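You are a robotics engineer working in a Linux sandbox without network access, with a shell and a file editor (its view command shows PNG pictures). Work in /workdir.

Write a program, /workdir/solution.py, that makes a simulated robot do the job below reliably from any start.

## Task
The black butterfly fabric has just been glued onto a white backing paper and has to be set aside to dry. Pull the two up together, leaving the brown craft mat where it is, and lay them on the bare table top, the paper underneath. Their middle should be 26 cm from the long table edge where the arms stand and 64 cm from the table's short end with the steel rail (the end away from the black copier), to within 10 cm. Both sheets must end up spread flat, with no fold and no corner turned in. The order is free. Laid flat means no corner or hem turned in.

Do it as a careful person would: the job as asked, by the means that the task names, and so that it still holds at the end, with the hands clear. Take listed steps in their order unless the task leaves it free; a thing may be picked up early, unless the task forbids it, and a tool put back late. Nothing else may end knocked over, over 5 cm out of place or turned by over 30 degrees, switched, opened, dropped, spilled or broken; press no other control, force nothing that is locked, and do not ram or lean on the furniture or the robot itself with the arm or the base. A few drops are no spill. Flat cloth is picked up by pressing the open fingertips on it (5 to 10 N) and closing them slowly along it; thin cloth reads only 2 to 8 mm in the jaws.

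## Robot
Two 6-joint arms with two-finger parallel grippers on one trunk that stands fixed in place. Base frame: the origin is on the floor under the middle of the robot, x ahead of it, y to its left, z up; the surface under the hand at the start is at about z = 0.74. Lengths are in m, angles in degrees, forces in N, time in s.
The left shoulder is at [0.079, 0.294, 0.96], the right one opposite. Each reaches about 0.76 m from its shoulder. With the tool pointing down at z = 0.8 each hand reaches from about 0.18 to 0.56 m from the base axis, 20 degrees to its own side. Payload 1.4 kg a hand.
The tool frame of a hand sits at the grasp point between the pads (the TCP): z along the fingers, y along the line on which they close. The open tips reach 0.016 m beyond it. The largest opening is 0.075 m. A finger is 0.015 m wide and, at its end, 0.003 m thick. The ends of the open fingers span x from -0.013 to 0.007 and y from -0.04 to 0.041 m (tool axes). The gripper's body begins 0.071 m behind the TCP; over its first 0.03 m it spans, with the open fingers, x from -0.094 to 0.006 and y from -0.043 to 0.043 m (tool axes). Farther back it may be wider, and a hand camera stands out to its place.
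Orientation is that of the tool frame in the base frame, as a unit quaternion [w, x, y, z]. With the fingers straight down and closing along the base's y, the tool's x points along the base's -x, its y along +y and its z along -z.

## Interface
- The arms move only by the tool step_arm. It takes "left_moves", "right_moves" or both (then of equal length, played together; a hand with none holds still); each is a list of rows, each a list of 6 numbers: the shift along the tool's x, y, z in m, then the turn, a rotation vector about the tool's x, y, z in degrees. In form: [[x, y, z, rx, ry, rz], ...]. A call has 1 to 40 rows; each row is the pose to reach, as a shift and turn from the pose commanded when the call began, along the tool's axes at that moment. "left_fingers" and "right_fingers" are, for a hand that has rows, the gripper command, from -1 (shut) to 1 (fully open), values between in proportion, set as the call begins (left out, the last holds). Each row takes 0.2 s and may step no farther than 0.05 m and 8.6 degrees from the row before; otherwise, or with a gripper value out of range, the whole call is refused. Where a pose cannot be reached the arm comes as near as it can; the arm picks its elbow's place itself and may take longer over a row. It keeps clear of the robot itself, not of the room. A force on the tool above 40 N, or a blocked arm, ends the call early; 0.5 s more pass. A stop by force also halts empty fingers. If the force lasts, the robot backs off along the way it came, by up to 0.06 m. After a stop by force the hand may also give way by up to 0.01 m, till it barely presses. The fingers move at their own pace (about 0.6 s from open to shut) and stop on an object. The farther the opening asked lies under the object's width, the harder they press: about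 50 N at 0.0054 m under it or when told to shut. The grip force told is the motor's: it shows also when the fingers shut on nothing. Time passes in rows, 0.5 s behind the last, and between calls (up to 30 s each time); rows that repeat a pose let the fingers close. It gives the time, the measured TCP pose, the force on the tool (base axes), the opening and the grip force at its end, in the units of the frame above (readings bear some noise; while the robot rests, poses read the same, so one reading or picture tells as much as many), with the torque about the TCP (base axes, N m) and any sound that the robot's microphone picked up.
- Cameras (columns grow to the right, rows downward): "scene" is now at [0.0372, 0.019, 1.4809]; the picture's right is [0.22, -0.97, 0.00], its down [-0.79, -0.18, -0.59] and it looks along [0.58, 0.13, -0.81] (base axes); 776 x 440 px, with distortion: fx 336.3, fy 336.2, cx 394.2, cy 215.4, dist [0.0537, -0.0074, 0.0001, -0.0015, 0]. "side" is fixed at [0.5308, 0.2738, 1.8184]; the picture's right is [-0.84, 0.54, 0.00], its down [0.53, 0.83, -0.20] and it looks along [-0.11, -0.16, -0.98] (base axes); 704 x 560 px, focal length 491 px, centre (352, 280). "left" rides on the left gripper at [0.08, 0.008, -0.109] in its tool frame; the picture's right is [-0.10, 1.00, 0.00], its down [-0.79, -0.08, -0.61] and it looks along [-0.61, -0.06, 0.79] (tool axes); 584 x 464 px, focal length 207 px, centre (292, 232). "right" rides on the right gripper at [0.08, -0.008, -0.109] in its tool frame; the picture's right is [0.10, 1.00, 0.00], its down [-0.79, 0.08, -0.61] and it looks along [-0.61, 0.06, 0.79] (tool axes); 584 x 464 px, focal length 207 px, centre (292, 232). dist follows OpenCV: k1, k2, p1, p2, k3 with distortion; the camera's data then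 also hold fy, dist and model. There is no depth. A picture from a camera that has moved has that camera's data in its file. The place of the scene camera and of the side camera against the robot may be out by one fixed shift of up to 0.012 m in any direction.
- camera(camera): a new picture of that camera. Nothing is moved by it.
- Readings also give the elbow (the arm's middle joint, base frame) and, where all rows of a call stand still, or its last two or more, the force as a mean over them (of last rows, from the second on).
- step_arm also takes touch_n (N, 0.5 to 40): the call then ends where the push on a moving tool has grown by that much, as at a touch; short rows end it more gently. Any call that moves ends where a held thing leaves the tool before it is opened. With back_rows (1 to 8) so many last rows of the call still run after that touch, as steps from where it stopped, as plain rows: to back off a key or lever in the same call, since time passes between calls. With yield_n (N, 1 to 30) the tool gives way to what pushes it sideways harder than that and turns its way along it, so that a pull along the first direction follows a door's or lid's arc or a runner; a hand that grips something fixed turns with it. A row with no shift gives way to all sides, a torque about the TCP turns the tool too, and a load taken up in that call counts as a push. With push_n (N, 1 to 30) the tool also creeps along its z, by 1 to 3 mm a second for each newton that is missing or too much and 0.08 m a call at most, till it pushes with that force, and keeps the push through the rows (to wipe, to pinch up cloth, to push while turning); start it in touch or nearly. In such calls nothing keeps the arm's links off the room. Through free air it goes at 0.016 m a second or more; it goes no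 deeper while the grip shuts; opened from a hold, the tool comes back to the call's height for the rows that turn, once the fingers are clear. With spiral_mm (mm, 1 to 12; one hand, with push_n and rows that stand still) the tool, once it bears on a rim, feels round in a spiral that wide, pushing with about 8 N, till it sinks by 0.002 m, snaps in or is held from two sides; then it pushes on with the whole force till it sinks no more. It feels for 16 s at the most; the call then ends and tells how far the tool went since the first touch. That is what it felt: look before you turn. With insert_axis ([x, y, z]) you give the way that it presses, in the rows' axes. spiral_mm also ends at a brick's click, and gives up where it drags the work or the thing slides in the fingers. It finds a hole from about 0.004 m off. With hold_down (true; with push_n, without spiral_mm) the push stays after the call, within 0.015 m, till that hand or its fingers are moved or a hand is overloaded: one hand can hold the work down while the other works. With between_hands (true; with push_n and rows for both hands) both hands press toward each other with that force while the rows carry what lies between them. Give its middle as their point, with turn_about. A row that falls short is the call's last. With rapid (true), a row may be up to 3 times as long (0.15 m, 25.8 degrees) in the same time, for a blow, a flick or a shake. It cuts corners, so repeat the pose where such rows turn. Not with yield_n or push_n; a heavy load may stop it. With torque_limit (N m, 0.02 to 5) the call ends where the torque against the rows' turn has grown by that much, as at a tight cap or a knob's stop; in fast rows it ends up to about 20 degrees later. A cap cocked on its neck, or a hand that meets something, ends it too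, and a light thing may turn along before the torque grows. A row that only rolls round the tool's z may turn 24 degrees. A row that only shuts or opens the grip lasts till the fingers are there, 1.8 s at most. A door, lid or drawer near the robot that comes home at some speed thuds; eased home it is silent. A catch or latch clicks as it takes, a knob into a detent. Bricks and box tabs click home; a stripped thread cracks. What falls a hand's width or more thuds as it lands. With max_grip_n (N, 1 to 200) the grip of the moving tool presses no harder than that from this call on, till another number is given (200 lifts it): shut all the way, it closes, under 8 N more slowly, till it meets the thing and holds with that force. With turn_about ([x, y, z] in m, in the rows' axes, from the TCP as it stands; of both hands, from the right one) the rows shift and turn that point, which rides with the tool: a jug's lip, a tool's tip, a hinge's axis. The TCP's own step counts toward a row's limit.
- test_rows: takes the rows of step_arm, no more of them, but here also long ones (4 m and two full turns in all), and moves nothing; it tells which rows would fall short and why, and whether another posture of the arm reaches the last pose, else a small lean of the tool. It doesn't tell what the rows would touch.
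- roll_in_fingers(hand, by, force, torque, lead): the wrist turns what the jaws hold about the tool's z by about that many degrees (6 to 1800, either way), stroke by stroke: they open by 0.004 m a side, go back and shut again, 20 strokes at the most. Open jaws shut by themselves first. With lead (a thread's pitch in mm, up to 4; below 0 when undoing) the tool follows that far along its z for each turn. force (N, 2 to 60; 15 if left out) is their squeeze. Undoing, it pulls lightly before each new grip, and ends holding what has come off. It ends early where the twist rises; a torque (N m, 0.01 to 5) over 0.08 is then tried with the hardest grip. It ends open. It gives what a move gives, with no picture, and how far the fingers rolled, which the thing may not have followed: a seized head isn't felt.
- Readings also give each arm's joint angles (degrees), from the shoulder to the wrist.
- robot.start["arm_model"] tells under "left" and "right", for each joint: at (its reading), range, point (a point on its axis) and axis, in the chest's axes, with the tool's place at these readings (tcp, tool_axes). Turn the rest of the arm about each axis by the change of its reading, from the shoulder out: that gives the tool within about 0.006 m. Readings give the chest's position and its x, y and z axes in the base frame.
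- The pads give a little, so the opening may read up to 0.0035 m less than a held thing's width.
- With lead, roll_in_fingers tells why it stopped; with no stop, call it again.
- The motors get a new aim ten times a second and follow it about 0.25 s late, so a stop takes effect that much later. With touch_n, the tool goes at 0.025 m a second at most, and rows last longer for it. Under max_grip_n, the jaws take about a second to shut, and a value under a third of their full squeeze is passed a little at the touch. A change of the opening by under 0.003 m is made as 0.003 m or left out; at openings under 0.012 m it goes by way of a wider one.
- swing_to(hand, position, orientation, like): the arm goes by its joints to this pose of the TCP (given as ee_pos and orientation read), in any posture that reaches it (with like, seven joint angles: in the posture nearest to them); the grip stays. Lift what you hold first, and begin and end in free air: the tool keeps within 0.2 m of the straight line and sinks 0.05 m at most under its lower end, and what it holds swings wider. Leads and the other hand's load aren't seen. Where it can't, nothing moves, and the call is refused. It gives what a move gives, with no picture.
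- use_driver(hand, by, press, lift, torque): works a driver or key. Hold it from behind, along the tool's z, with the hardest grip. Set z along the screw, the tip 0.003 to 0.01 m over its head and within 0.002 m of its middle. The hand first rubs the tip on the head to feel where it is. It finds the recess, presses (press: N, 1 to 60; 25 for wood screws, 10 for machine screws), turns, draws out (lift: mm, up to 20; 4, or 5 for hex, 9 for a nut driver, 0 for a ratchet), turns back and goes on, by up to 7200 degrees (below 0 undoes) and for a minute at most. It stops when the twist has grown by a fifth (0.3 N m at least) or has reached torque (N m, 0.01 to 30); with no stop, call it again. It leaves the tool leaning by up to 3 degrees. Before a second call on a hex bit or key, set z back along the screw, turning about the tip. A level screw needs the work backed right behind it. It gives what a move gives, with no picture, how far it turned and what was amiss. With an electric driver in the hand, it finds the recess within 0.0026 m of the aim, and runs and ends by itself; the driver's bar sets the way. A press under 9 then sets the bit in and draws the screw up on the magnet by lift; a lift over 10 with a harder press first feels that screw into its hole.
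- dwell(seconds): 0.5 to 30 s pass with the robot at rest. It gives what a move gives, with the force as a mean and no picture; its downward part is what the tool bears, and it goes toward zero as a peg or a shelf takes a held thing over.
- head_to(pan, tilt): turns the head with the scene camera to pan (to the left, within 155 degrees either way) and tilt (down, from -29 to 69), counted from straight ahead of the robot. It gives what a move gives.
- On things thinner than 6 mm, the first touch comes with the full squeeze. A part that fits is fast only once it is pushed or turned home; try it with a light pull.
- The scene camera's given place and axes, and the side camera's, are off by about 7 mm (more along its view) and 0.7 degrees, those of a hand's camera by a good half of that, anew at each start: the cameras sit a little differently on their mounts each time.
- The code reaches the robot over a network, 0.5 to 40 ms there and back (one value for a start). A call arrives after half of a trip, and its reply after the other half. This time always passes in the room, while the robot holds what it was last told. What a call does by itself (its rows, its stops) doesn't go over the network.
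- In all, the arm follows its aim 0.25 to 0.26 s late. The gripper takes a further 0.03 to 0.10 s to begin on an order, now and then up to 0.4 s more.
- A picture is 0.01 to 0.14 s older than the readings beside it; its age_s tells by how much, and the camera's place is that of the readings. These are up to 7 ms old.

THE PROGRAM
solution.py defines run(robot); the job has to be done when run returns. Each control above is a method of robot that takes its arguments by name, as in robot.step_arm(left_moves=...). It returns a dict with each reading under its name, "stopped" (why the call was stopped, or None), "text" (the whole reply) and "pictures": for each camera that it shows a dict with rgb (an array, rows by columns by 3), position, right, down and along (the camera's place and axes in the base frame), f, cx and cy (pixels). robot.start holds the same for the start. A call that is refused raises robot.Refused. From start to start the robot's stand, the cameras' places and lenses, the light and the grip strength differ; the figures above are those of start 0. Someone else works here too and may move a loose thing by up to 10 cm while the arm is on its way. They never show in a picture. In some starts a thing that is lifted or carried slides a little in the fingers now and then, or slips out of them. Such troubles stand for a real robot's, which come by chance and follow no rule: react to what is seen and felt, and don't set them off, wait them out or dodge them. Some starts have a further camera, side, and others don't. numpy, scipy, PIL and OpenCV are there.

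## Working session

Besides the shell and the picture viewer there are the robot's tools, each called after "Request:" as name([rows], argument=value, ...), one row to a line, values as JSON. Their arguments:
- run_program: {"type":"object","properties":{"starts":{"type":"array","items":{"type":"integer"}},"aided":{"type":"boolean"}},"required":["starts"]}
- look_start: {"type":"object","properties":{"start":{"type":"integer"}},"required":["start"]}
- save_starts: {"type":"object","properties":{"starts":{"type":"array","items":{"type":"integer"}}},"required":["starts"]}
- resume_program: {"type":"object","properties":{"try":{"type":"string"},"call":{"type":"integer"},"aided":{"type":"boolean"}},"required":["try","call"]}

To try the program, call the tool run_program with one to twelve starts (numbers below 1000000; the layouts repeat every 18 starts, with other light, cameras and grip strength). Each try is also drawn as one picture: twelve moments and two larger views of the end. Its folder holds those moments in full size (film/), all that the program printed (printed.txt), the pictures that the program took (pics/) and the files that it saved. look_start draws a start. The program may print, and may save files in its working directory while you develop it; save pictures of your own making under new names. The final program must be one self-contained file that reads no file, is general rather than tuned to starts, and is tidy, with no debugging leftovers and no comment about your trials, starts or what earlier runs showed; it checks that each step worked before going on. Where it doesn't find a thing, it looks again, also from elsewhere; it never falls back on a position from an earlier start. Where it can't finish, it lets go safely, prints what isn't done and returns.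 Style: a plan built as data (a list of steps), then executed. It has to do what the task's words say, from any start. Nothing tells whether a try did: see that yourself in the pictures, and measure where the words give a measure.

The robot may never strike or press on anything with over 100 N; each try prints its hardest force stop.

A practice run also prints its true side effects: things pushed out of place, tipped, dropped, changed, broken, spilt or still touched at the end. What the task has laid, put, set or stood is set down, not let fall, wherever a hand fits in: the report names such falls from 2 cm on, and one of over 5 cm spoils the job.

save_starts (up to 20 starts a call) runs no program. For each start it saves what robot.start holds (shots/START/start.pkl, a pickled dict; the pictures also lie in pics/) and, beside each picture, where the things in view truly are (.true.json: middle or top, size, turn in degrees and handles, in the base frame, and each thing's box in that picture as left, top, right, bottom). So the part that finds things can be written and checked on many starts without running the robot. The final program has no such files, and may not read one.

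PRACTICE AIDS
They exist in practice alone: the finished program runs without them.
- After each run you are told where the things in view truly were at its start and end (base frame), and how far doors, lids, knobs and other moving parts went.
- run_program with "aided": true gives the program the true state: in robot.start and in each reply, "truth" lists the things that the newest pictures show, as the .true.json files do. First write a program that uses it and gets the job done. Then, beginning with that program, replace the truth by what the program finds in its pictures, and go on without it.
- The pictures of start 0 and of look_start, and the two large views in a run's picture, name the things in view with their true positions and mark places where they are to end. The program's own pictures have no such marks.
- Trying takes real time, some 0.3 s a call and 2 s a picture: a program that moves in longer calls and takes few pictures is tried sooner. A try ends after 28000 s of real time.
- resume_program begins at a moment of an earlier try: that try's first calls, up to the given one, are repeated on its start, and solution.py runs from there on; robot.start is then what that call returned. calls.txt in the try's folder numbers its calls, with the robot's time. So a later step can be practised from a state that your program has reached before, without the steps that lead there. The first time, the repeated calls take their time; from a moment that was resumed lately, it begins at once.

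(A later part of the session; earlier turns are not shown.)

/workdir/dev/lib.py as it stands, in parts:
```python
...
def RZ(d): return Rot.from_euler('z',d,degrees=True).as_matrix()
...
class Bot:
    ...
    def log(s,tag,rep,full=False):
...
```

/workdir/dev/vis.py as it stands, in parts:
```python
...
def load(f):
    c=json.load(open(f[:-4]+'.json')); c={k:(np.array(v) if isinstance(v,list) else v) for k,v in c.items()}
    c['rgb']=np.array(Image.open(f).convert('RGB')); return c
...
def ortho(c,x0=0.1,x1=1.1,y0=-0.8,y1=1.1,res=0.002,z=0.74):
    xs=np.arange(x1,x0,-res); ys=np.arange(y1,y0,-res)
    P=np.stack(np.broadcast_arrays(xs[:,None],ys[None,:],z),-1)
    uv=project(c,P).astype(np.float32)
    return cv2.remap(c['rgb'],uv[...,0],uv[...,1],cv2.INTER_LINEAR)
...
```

View /tmp/m.png

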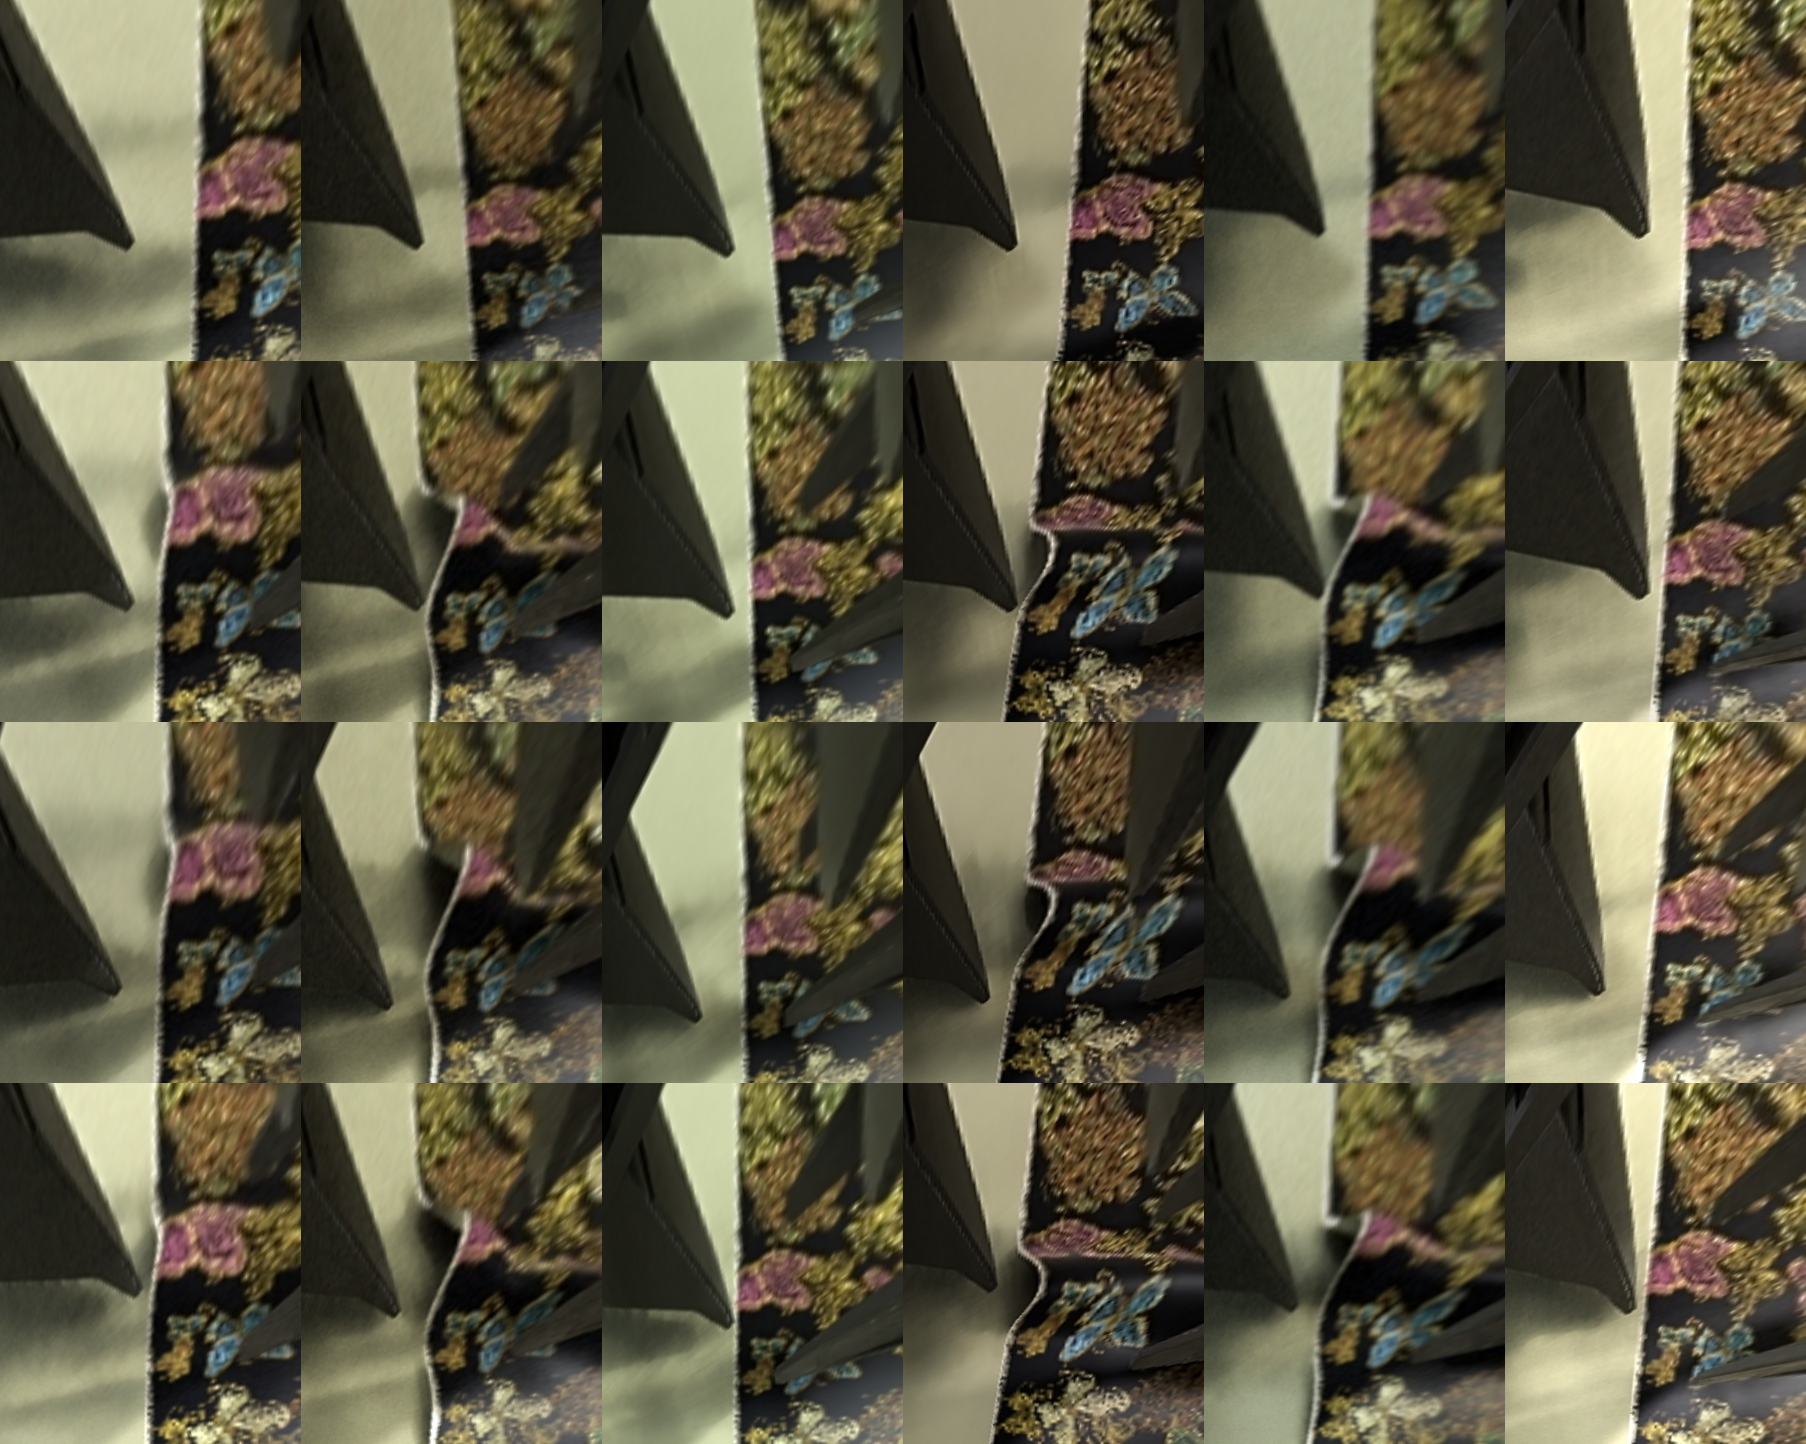

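```bash
cd /workdir; cat > dev/edge.py <<'E'
import numpy as np, cv2
UP = np.array([0.0, 0.0, 1.0])

def project(shot, points):
    """Pixels at which base-frame points appear in a picture."""
    local = (points - shot["position"]) @ np.array([shot["right"], shot["down"], shot["along"]]).T
    depth = np.maximum(local[..., 2], 1e-3)
    x, y = local[..., 0] / depth, local[..., 1] / depth
    if shot.get("dist") is not None:
        k1, k2, p1, p2, k3 = shot["dist"]
        r2 = np.minimum(x * x + y * y, 4.0)
        gain = 1 + k1 * r2 + k2 * r2 ** 2 + k3 * r2 ** 3
        x, y = (x * gain + 2 * p1 * x * y + p2 * (r2 + 2 * x * x),
                y * gain + p1 * (r2 + 2 * y * y) + 2 * p2 * x * y)
    return np.stack([shot["cx"] + shot["f"] * x, shot["cy"] + shot.get("fy", shot["f"]) * y], -1)

def sample(shot, points):
    pixels = project(shot, points).astype(np.float32)
    return cv2.remap(shot["rgb"], pixels[..., 0], pixels[..., 1], cv2.INTER_LINEAR)

def onto_level(shot, points, height):
    rays = points - shot["position"]
    return shot["position"] + rays * ((height - shot["position"][2]) / rays[..., 2:])

def best_path(score, max_jump=3, bend_cost=0.03):
    """One column per row, smooth, with the highest total score."""
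    jumps = np.arange(-max_jump, max_jump + 1)
    total, back = score[0], []
    for row in score[1:]:
        padded = np.pad(total, max_jump, constant_values=-np.inf)
        options = np.array([padded[max_jump + j:len(padded) - max_jump + j] - bend_cost * j * j for j in jumps])
        back.append(jumps[options.argmax(0)])
        total = options.max(0) + row
    path = [int(total.argmax())]
    for jump in back[::-1]:
        path.append(path[-1] + jump[path[-1]])
    return np.array(path[::-1])

def trace_edge(shot, middle, along, dbg=None):
    s = np.arange(-0.06, 0.0601, 0.001)
    h = np.arange(-0.014, 0.0261, 0.0005)
    for _ in range(3):
        wall = middle + s[:, None, None] * along + h[None, :, None] * UP
        rgb = sample(shot, wall)
        pale = cv2.GaussianBlur(np.log(rgb.min(2) + 10.0), (0, 0), 0.7)
        above, below = np.roll(pale, -4, 1), np.roll(pale, 4, 1)
        score = np.clip(pale - above, 0, 1.0) + np.clip(pale - np.maximum(above, below), 0, 1.0)
        score[:, :4] = score[:, -4:] = 0
        path = best_path(score)
        height = h[path]
        # the lower hull through both flanks is where the edge lies on the table
        a = np.flatnonzero(s < -0.035); b = np.flatnonzero(s > 0.035)
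        base = np.polyfit(np.r_[s[a], s[b]], np.r_[height[a], height[b]], 1)
        for _ in range(3):
            rest = height - np.polyval(base, s)
            low = np.r_[a[rest[a] <= np.median(rest[a]) + 0.0005], b[rest[b] <= np.median(rest[b]) + 0.0005]]
            base = np.polyfit(s[low], height[low], 1)
        ends = onto_level(shot, np.array([middle + e * along + np.polyval(base, e) * UP for e in (-0.05, 0.05)]), middle[2])
        rise = np.convolve(height - np.polyval(base, s), np.ones(11) / 11, "same")
        top = rise >= 0.7 * rise.max()
        crest = middle + along * s[top].mean()
        along = (ends[1] - ends[0]) / np.linalg.norm(ends[1] - ends[0])
        middle = ends[0] + along * np.dot(middle - ends[0], along)
    if dbg is not None:
        im = rgb.copy(); im[np.arange(len(s))[::2], path[::2]] = (255, 0, 0)
        dbg.append(cv2.resize(im.transpose(1, 0, 2)[::-1], None, fx=2.5, fy=1.5))
    return crest, along, float(rise.max()), float(score[np.arange(len(s)), path].mean())
E
python3 - <<'E'
import sys,glob,re,time; sys.path.insert(0,'dev')
from vis import load,Image
from edge import *
rows=[]
Y={0:(0.425,0.125,0.139),3:(0.43,0.12,0.142),6:(0.42,0.123,0.137),9:(0.435,0.125,0.15),12:(0.435,0.123,0.144),15:(0.428,0.12,0.136)}
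for t in ('x01','x02','x03','x04'):
    row=[]
    for s in (0,3,6,9,12,15):
        c=load(glob.glob(f'runs/013_start{s}/{t}*_left.png')[0])
        x,y0,y1=Y[s]; t0=time.time()
        r=trace_edge(c,np.array([x,y0 if t=='x01' else y1,0.74]),np.array([1.,0,0]),row)
        print(t,s,r[0].round(4),np.degrees(np.arctan2(r[1][1],r[1][0])).round(1),round(r[2],4),round(r[3],2),round(time.time()-t0,2))
    rows.append(np.hstack(row))
Image.fromarray(np.vstack(rows)).save('/tmp/m.png')
E
grep -h -E " w=0.00[0-9]+ g=[1-9][0-9]" runs/0{04,05,06,07,08,09,10,11,12,13}*/printed.txt | grep -o -E "w=0.00[0-9]+" | sort | uniq -c | awk '{printf "%s:%s ",$2,$1}'
```

```text
x01 0 [0.4286 0.0916 0.74  ] 43.9 0.0101 0.96 0.02
x01 3 [0.4485 0.1202 0.74  ] 3.6 0.001 0.96 0.02
x01 6 [0.4099 0.1153 0.74  ] 4.5 0.0007 1.01 0.02
x01 9 [0.4276 0.0697 0.74  ] 20.6 0.0089 1.18 0.02
x01 12 [0.4534 0.1177 0.74  ] -1.1 0.0009 0.88 0.02
x01 15 [0.4802 0.11   0.74  ] -1.7 0.005 1.07 0.02
x02 0 [0.3947 0.1065 0.74  ] 15.8 0.0037 1.01 0.02
x02 3 [0.4433 0.138  0.74  ] 3.9 0.0144 1.13 0.02
x02 6 [0.4535 0.1265 0.74  ] 1.3 0.001 0.99 0.02
x02 9 [0.4296 0.1407 0.74  ] -7.9 0.012 1.23 0.02
x02 12 [0.4461 0.1374 0.74  ] -3.7 0.0138 0.93 0.02
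x02 15 [0.4219 0.1222 0.74  ] -4.4 0.0006 1.07 0.02
x03 0 [0.4667 0.1162 0.74  ] -3.5 0.0011 1.02 0.02
x03 3 [0.3734 0.1374 0.74  ] -10.3 0.002 1.19 0.02
x03 6 [0.3656 0.1288 0.74  ] 0.4 0.0014 1.03 0.02
x03 9 [0.4314 0.1429 0.74  ] -7.8 0.0121 1.22 0.02
x03 12 [0.4467 0.1382 0.74  ] -3.3 0.0138 1.01 0.02
x03 15 [0.3712 0.1338 0.74  ] -6.0 0.0007 1.08 0.02
x04 0 [0.457  0.1226 0.74  ] -2.0 0.0019 0.99 0.02
x04 3 [0.4498 0.1381 0.74  ] 3.7 0.0142 1.16 0.02
x04 6 [0.4515 0.1329 0.74  ] 0.2 0.0009 1.05 0.02
x04 9 [0.429  0.1468 0.74  ] -7.5 0.0119 1.23 0.02
x04 12 [0.4473 0.1404 0.74  ] -3.4 0.0141 1.1 0.02
x04 15 [0.383  0.1362 0.74  ] -6.1 0.0005 1.09 0.02
w=0.0014:3 w=0.0016:4 w=0.0017:5 w=0.0019:9 w=0.0021:4 w=0.0022:1 w=0.0024:2 w=0.0026:4 w=0.0029:2 w=0.0031:1 w=0.0033:4 w=0.0034:1 w=0.0068:3 w=0.0069:1 w=0.007:4 w=0.0072:1 
```

View /tmp/m.png

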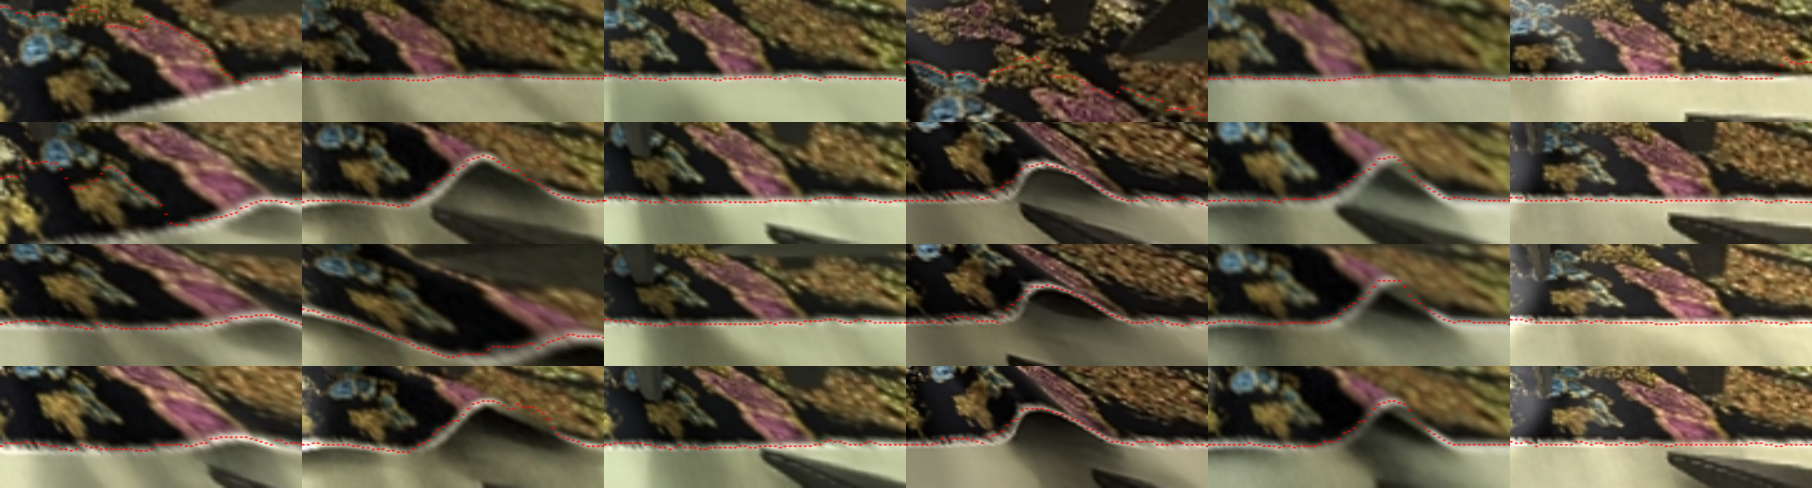

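```bash
cd /workdir; python3 - <<'E'
src=open('dev/edge.py').read()
src=src[:src.index('def trace_edge')]+'''def paleness(rgb):
    """High on white and on the table, low on black and on strong colours."""
    return np.log(rgb.min(2).astype(np.float32) + 10.0)

def edge_line(shot, middle, along):
    """The straight boundary between table (left) and fabric near a guessed one."""
    s, t = np.arange(-0.07, 0.0801, 0.002), np.arange(-0.04, 0.0401, 0.0005)
    found = []
    for turn in np.arange(-14.0, 14.1, 1.0):
        way = RZ(turn) @ along
        out = np.cross(UP, way)
        pale = paleness(sample(shot, middle + s[:, None, None] * way + t[None, :, None] * out))
        pale = cv2.morphologyEx(pale, cv2.MORPH_OPEN, np.ones((3, 9)))
        step = np.clip(pale[:, 6:] - pale[:, :-6], -0.5, 1.0).mean(0)
        step = np.convolve(step, np.ones(5) / 5, "same")
        found.append((float(step.max()), middle + t[3 + step.argmax()] * out, way))
    return max(found, key=lambda line: line[0])

def edge_profile(shot, middle, along, dbg=None):
    s, h = np.arange(-0.065, 0.0651, 0.001), np.arange(-0.008, 0.0281, 0.0005)
    rgb = sample(shot, middle + s[:, None, None] * along + h[None, :, None] * UP)
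    pale = cv2.GaussianBlur(paleness(rgb), (0, 0), 0.7)
    above, below = np.roll(pale, -4, 1), np.roll(pale, 4, 1)
    score = np.clip(pale - above, 0, 1.0) + np.clip(pale - np.maximum(above, below), 0, 1.0)
    pattern = np.clip(np.abs(2 * pale - above - below) - 0.15, 0, 1.0)
    pattern[:, :4] = 0
    pattern[:, h < -0.002] = 0
    score -= 0.1 * np.pad(pattern.cumsum(1), ((0, 0), (8, 0)))[:, :-8]
    score[:, :4] = score[:, -4:] = -1
    path = best_path(score)
    height = h[path]
    flanks = [np.flatnonzero(s < -0.035), np.flatnonzero(s > 0.035)]
    low = np.concatenate([f[height[f] <= np.median(height[f])] for f in flanks])
    base = np.polyfit(s[low], height[low], 1)
    rise = np.convolve(height - np.polyval(base, s), np.ones(11) / 11, "same")
    ends = onto_level(shot, np.array([middle + e * along + np.polyval(base, e) * UP for e in (-0.05, 0.05)]), middle[2])
    way = (ends[1] - ends[0]) / np.linalg.norm(ends[1] - ends[0])
    at = s[rise >= 0.7 * rise.max()].mean()
    crest = onto_level(shot, middle + along * at + np.polyval(base, at) * UP, middle[2])
    if dbg is not None:
        im = rgb.copy(); im[np.arange(len(s))[::2], path[::2]] = (255, 0, 0)
        dbg.append(cv2.resize(im.transpose(1, 0, 2)[::-1], None, fx=2.3, fy=1.5))
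    return crest, way, float(rise.max())

def trace_edge(shot, middle, along, dbg=None):
    contrast, middle, along = edge_line(shot, middle, along)
    return (*edge_profile(shot, middle, along, dbg), contrast)
'''
src=src.replace("def project","from lib import RZ\ndef project",1)
open('dev/edge.py','w').write(src)
E
cat > dev/t_edge.py <<'E'
import sys,glob,re,time; sys.path.insert(0,'dev')
from vis import load,Image
from edge import *
rows=[]
Y={0:(0.425,0.125,0.139),3:(0.43,0.12,0.142),6:(0.42,0.123,0.137),9:(0.435,0.125,0.15),12:(0.435,0.123,0.144),15:(0.428,0.12,0.136)}
for t in ('x01','x02','x03','x04'):
    row=[]
    for s in (0,3,6,9,12,15):
        c=load(glob.glob(f'runs/013_start{s}/{t}*_left.png')[0])
        x,y0,y1=Y[s]; t0=time.time()
        r=trace_edge(c,np.array([x,y0 if t=='x01' else y1,0.74]),np.array([1.,0,0]),row)
        print(t,s,r[0][:2].round(4),np.degrees(np.arctan2(r[1][1],r[1][0])).round(1),round(r[2],4),round(r[3],2),end=' | ')
    rows.append(np.hstack(row)); print()
Image.fromarray(np.vstack(rows)).save('/tmp/m.png')
E
python3 dev/t_edge.py
```

```text
x01 0 [0.3643 0.1038] -1.8 0.0012 0.91 | x01 3 [0.447 0.12 ] 3.4 0.0013 0.89 | x01 6 [0.3588 0.1111] 4.5 0.0011 0.9 | x01 9 [0.492 0.112] -4.7 0.0026 0.94 | x01 12 [0.4554 0.1179] -1.1 0.0014 0.86 | x01 15 [0.4285 0.1112] -1.0 0.0008 0.9 | 
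x02 0 [0.4656 0.1164] -2.6 0.0018 0.71 | x02 3 [0.4431 0.1382] 3.8 0.0147 0.51 | x02 6 [0.4139 0.1257] 1.1 0.0012 0.92 | x02 9 [0.4294 0.141 ] -7.7 0.0125 0.73 | x02 12 [0.4379 0.138 ] -3.6 0.0067 0.66 | x02 15 [0.3887 0.125 ] -4.4 0.0011 0.91 | 
x03 0 [0.468  0.1154] -3.3 0.0016 0.68 | x03 3 [0.4309 0.1374] 4.2 0.0067 0.5 | x03 6 [0.392  0.1297] 0.6 0.0012 0.9 | x03 9 [0.4315 0.1432] -7.9 0.0126 0.77 | x03 12 [0.4344 0.1389] -3.3 0.0058 0.65 | x03 15 [0.3667 0.1344] -6.1 0.0013 0.86 | 
x04 0 [0.459  0.1221] -1.9 0.0021 0.72 | x04 3 [0.4324 0.1376] 4.4 0.0058 0.47 | x04 6 [0.4167 0.1328] 0.0 0.0008 0.91 | x04 9 [0.4289 0.147 ] -7.6 0.0126 0.71 | x04 12 [0.4369 0.1412] -3.7 0.0065 0.68 | x04 15 [0.369 0.138] -6.3 0.0011 0.89 | 
```

View /tmp/m.png

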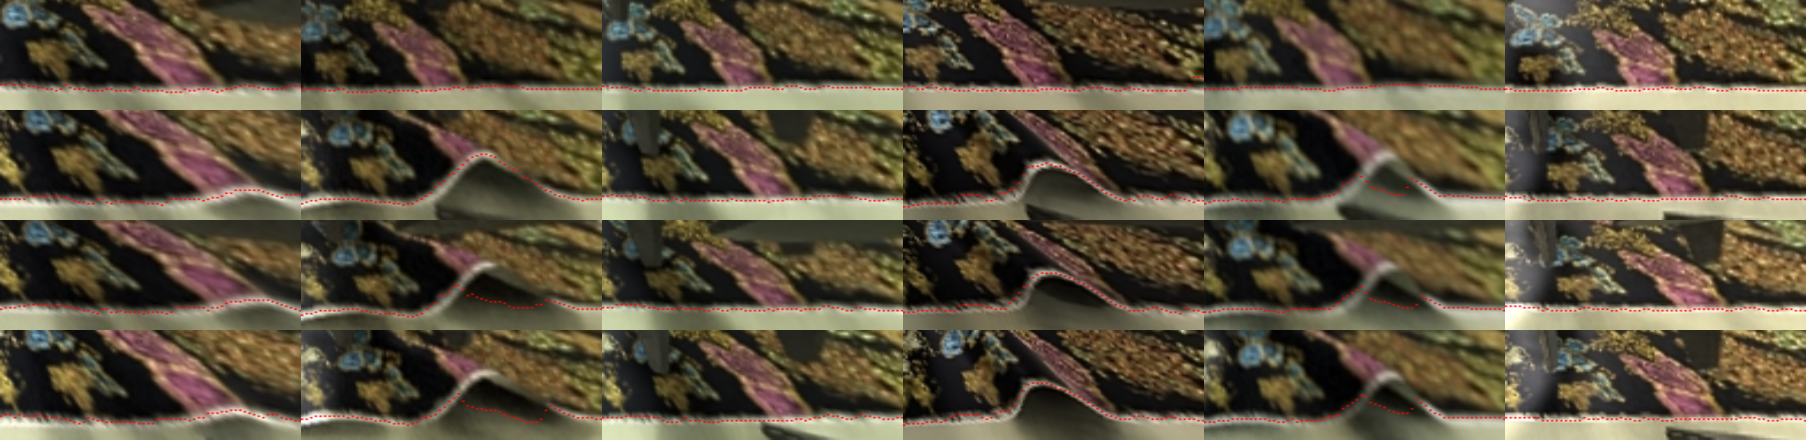

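```bash
cd /workdir; sed -i 's/score = np.clip(pale - above, 0, 1.0) + np.clip(pale - np.maximum(above, below), 0, 1.0)/score = np.clip(pale - above, 0, 1.0) + 2 * np.clip(pale - np.maximum(above, below), 0, 1.0)/; s/score -= 0.1 \* np.pad/score -= 0.05 * np.pad/; s/bend_cost=0.03/bend_cost=0.02/' dev/edge.py; python3 dev/t_edge.py
```

```text
x01 0 [0.4425 0.1013] -1.8 0.0081 0.91 | x01 3 [0.4888 0.1225] 3.4 0.0051 0.89 | x01 6 [0.4006 0.1146] 4.7 0.0011 0.9 | x01 9 [0.492 0.112] -4.8 0.0025 0.94 | x01 12 [0.4554 0.1179] -1.1 0.0014 0.86 | x01 15 [0.484  0.1078] -2.4 0.0045 0.9 | 
x02 0 [0.4649 0.1168] -2.5 0.0021 0.71 | x02 3 [0.4435 0.1383] 3.8 0.0147 0.51 | x02 6 [0.3617 0.1248] 1.1 0.0012 0.92 | x02 9 [0.4301 0.1411] -7.8 0.0127 0.73 | x02 12 [0.4454 0.1377] -3.8 0.0143 0.66 | x02 15 [0.4247 0.1223] -4.4 0.0007 0.91 | 
x03 0 [0.4675 0.1159] -3.3 0.002 0.68 | x03 3 [0.446  0.1387] 4.3 0.0151 0.5 | x03 6 [0.4555 0.1304] 0.6 0.0007 0.9 | x03 9 [0.4314 0.1433] -7.9 0.0126 0.77 | x03 12 [0.4457 0.1387] -3.4 0.0144 0.65 | x03 15 [0.3663 0.1344] -6.1 0.0012 0.86 | 
x04 0 [0.4464 0.1235] -2.4 0.0031 0.72 | x04 3 [0.4423 0.1386] 4.2 0.0151 0.47 | x04 6 [0.3946 0.133 ] 0.0 0.001 0.91 | x04 9 [0.4288 0.1471] -7.6 0.0127 0.71 | x04 12 [0.4472 0.1406] -3.7 0.0144 0.68 | x04 15 [0.3685 0.1381] -6.3 0.001 0.89 | 
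```

View /tmp/m.png

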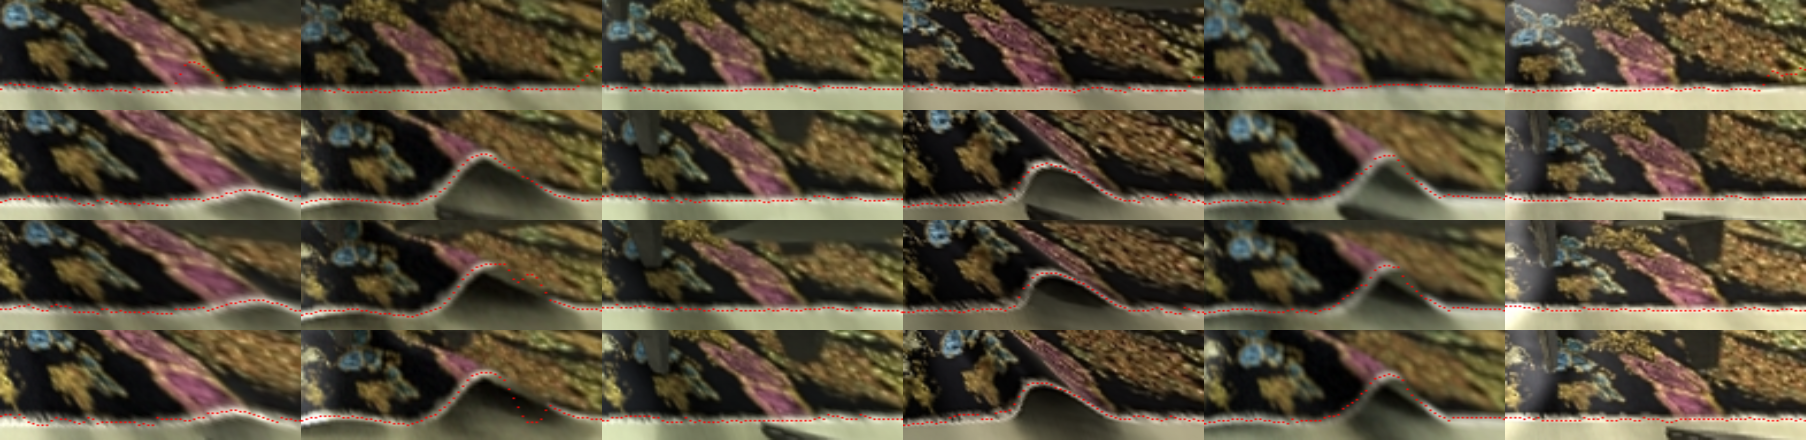

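```bash
cd /workdir; python3 - <<'E'
s=open('dev/edge.py').read()
a=s.index('    pattern = np.clip'); b=s.index('    score[:, :4]')
s=s[:a]+'''    tint = np.diff(np.log(cv2.GaussianBlur(rgb.astype(np.float32), (0, 0), 1.0) + 25.0), axis=2)
    print_colour = np.clip(np.linalg.norm(tint - np.median(tint[:, :10], axis=(0, 1)), axis=2) / 0.15 - 1.3, 0, 1)
    score -= 0.25 * print_colour.cumsum(1)
'''+s[b:]
open('dev/edge.py','w').write(s)
E
python3 dev/t_edge.py
```

```text
x01 0 [0.3963 0.1028] -1.8 0.0102 0.91 | x01 3 [0.4708 0.1215] 3.4 0.005 0.89 | x01 6 [0.4006 0.1146] 4.7 0.0011 0.9 | x01 9 [0.3916 0.1035] 6.3 0.0073 0.94 | x01 12 [0.4554 0.1179] -1.1 0.0014 0.86 | x01 15 [0.4828 0.1075] -2.6 0.0041 0.9 | 
x02 0 [0.4649 0.1168] -2.5 0.0021 0.71 | x02 3 [0.443  0.1382] 3.8 0.0147 0.51 | x02 6 [0.3617 0.1248] 1.1 0.0012 0.92 | x02 9 [0.4296 0.1412] -7.8 0.0127 0.73 | x02 12 [0.4454 0.1377] -3.8 0.0143 0.66 | x02 15 [0.4862 0.1175] -4.4 0.0034 0.91 | 
x03 0 [0.4131 0.119 ] -3.3 0.0078 0.68 | x03 3 [0.448  0.1388] 4.3 0.0153 0.5 | x03 6 [0.4733 0.1296] 0.0 0.0059 0.9 | x03 9 [0.4314 0.1433] -7.9 0.0126 0.77 | x03 12 [0.4457 0.1387] -3.4 0.0144 0.65 | x03 15 [0.3663 0.1344] -6.1 0.0012 0.86 | 
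x04 0 [0.4464 0.1235] -2.4 0.0031 0.72 | x04 3 [0.4428 0.1387] 4.2 0.0151 0.47 | x04 6 [0.4771 0.1323] -0.4 0.0064 0.91 | x04 9 [0.4288 0.1471] -7.6 0.0127 0.71 | x04 12 [0.4472 0.1406] -3.7 0.0144 0.68 | x04 15 [0.3685 0.1381] -6.3 0.001 0.89 | 
```

View /tmp/m.png

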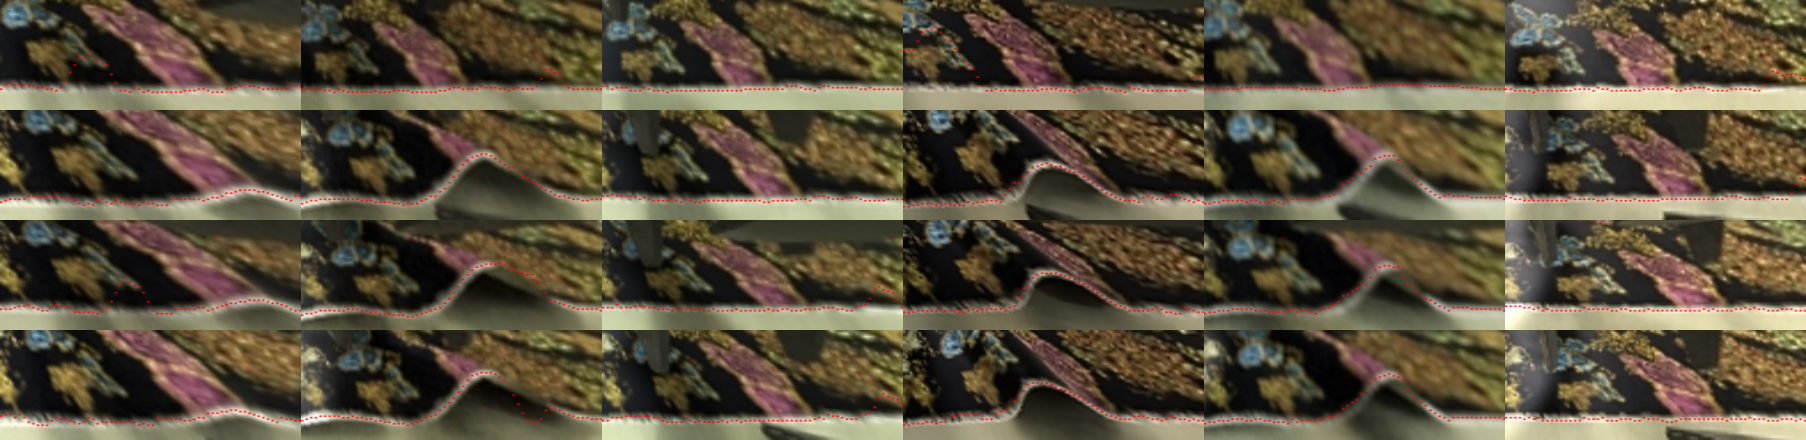

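```bash
cd /workdir; python3 - <<'E'
s=open('dev/edge.py').read()
a=s.index('    score = np.clip(pale - above'); b=s.index('    score[:, :4]')
s=s[:a]+'''    score = np.clip(pale - above, 0, 0.8) + 2 * np.clip(pale - np.maximum(above, below), 0, 0.4)
    sharp = np.clip(pale[:, :-3] - pale[:, 3:] - 0.45, 0, 0.4)
    score -= 0.8 * np.pad(sharp.cumsum(1), ((0, 0), (5, 0)))[:, :-2]
'''+s[b:]
open('dev/edge.py','w').write(s)
E
python3 dev/t_edge.py
```

```text
x01 0 [0.4073 0.103 ] -1.7 0.001 0.91 | x01 3 [0.4128 0.1183] 3.3 0.0007 0.89 | x01 6 [0.3919 0.1141] 4.6 0.0007 0.9 | x01 9 [0.4172 0.1184] -4.6 0.0006 0.94 | x01 12 [0.4538 0.118 ] -1.6 0.001 0.86 | x01 15 [0.4239 0.1114] -1.0 0.0005 0.9 | 
x02 0 [0.4639 0.1173] -3.2 0.0026 0.71 | x02 3 [0.4428 0.1384] 4.0 0.0149 0.51 | x02 6 [0.3991 0.1258] 1.3 0.0008 0.92 | x02 9 [0.4299 0.1413] -7.6 0.0127 0.73 | x02 12 [0.4461 0.1375] -3.7 0.0141 0.66 | x02 15 [0.4112 0.1233] -4.3 0.0005 0.91 | 
x03 0 [0.4682 0.1155] -4.2 0.0018 0.68 | x03 3 [0.4482 0.139 ] 4.4 0.0165 0.5 | x03 6 [0.4517 0.1307] 0.5 0.0007 0.9 | x03 9 [0.4317 0.1433] -7.9 0.0127 0.77 | x03 12 [0.4459 0.1384] -3.1 0.0143 0.65 | x03 15 [0.3662 0.1346] -5.9 0.0013 0.86 | 
x04 0 [0.4555 0.1238] -2.4 0.004 0.72 | x04 3 [0.45   0.1385] 4.1 0.0147 0.47 | x04 6 [0.3686 0.1338] -0.2 0.001 0.91 | x04 9 [0.429  0.1474] -7.6 0.0127 0.71 | x04 12 [0.447  0.1408] -3.1 0.0147 0.68 | x04 15 [0.3675 0.1381] -6.2 0.0008 0.89 | 
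```

View /tmp/m.png

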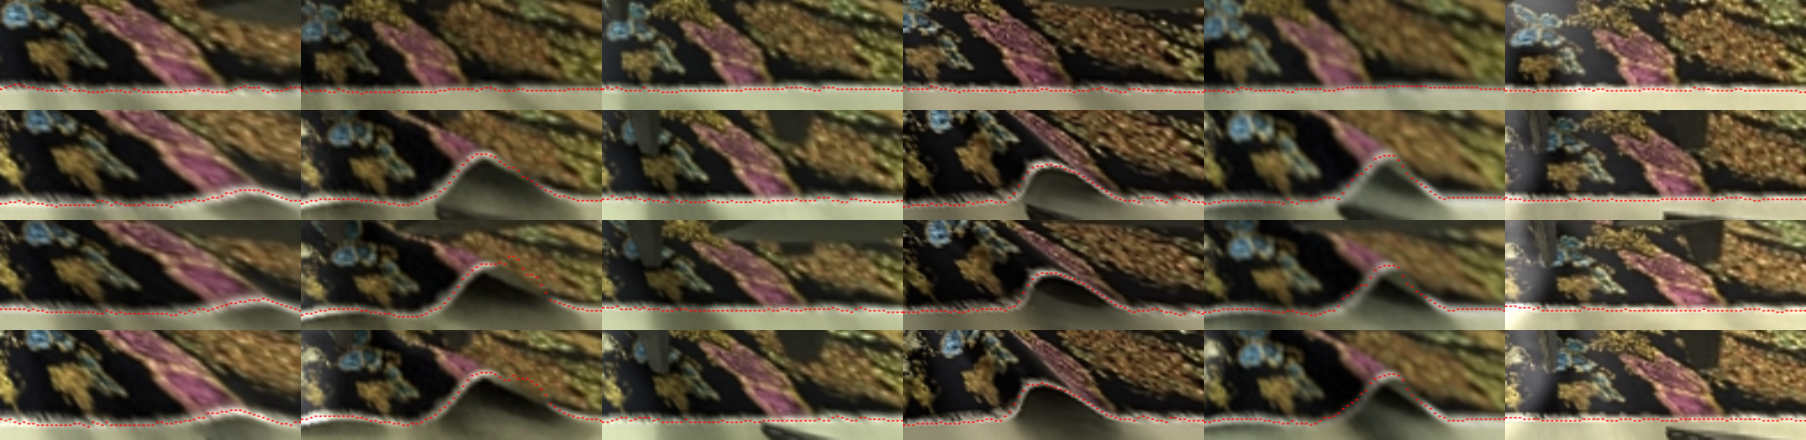

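```bash
cd /workdir; python3 - <<'E'
import json,pickle,glob
t=json.load(open(glob.glob('shots/0/pics/*side*.true.json')[0]))
t=t if isinstance(t,list) else t.get('things',t)
for th in t: print({k:v for k,v in th.items() if k not in('box','own_corners')})
for s in range(18):
    S=pickle.load(open(f'shots/{s}/start.pkl','rb')); print(s,S['left_ee_pos'][:2],'side' in S['pictures'],end='; ')
E
```

```text
{'name': 'backing paper', 'centre': [0.41, -0.216, 0.74], 'corners': [[0.253, -0.39, 0.74], [0.567, -0.39, 0.74], [0.567, -0.042, 0.74], [0.253, -0.042, 0.74]], 'top_z': 0.74, 'lies_open': 1.0}
{'name': 'craft table gluing end', 'top': [0.51, 0.26, 0.74], 'size': [0.46, 0.38], 'yaw': 180.0}
{'name': 'butterfly fabric', 'centre': [0.41, -0.213, 0.741], 'corners': [[0.253, -0.384, 0.741], [0.567, -0.384, 0.741], [0.567, -0.042, 0.741], [0.253, -0.042, 0.741]], 'top_z': 0.741, 'lies_open': 1.0}
{'name': 'craft mat', 'centre': [0.438, -0.205, 0.74], 'corners': [[0.253, -0.458, 0.74], [0.631, -0.452, 0.74], [0.623, 0.048, 0.74], [0.245, 0.042, 0.74]], 'top_z': 0.74, 'lies_open': 1.0}
0 [0.3462, 0.1913] True; 1 [0.3102, 0.1216] True; 2 [0.3117, 0.1158] True; 3 [0.3076, 0.1282] True; 4 [0.2518, 0.1014] True; 5 [0.3406, 0.1983] True; 6 [0.3368, 0.2046] True; 7 [0.3201, 0.0916] True; 8 [0.3539, 0.1766] True; 9 [0.3606, 0.1568] True; 10 [0.2533, 0.0993] True; 11 [0.2933, 0.1588] True; 12 [0.3566, 0.1711] True; 13 [0.2542, 0.096] True; 14 [0.3113, 0.1171] True; 15 [0.308, 0.1261] True; 16 [0.3629, 0.1574] True; 17 [0.3087, 0.1294] True; 
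```

```bash
cd /workdir; python3 - <<'E'
import sys; sys.path.insert(0,'dev')
from vis import *
a=load('runs/002_start0/x00_clear_scene.png'); b=load('runs/002_start0/x00_clear_side.png')
print(b['position'],a['position'])
rows=[]
for z in (0.74,0.76,0.78):
    A=ortho(a,0.25,0.8,0.4,0.95,0.001,z); B=ortho(b,0.25,0.8,0.4,0.95,0.001,z)
    rows.append(np.dstack([A[...,1],B[...,1],B[...,1]]))
top=np.hstack(rows)
c=Image.open('runs/013_start9/x11_end_side.png').convert('RGB').resize((691,550)); d=Image.open('runs/013_start9/x11_end_scene.png').convert('RGB').resize((959,550))
Image.fromarray(np.vstack([top[:550,:1650],np.hstack([np.array(c),np.array(d)])])).save('/tmp/m.png')
E
```

```text
[0.5308 0.2738 1.8184] [3.3600e-02 1.0000e-04 1.4748e+00]
```

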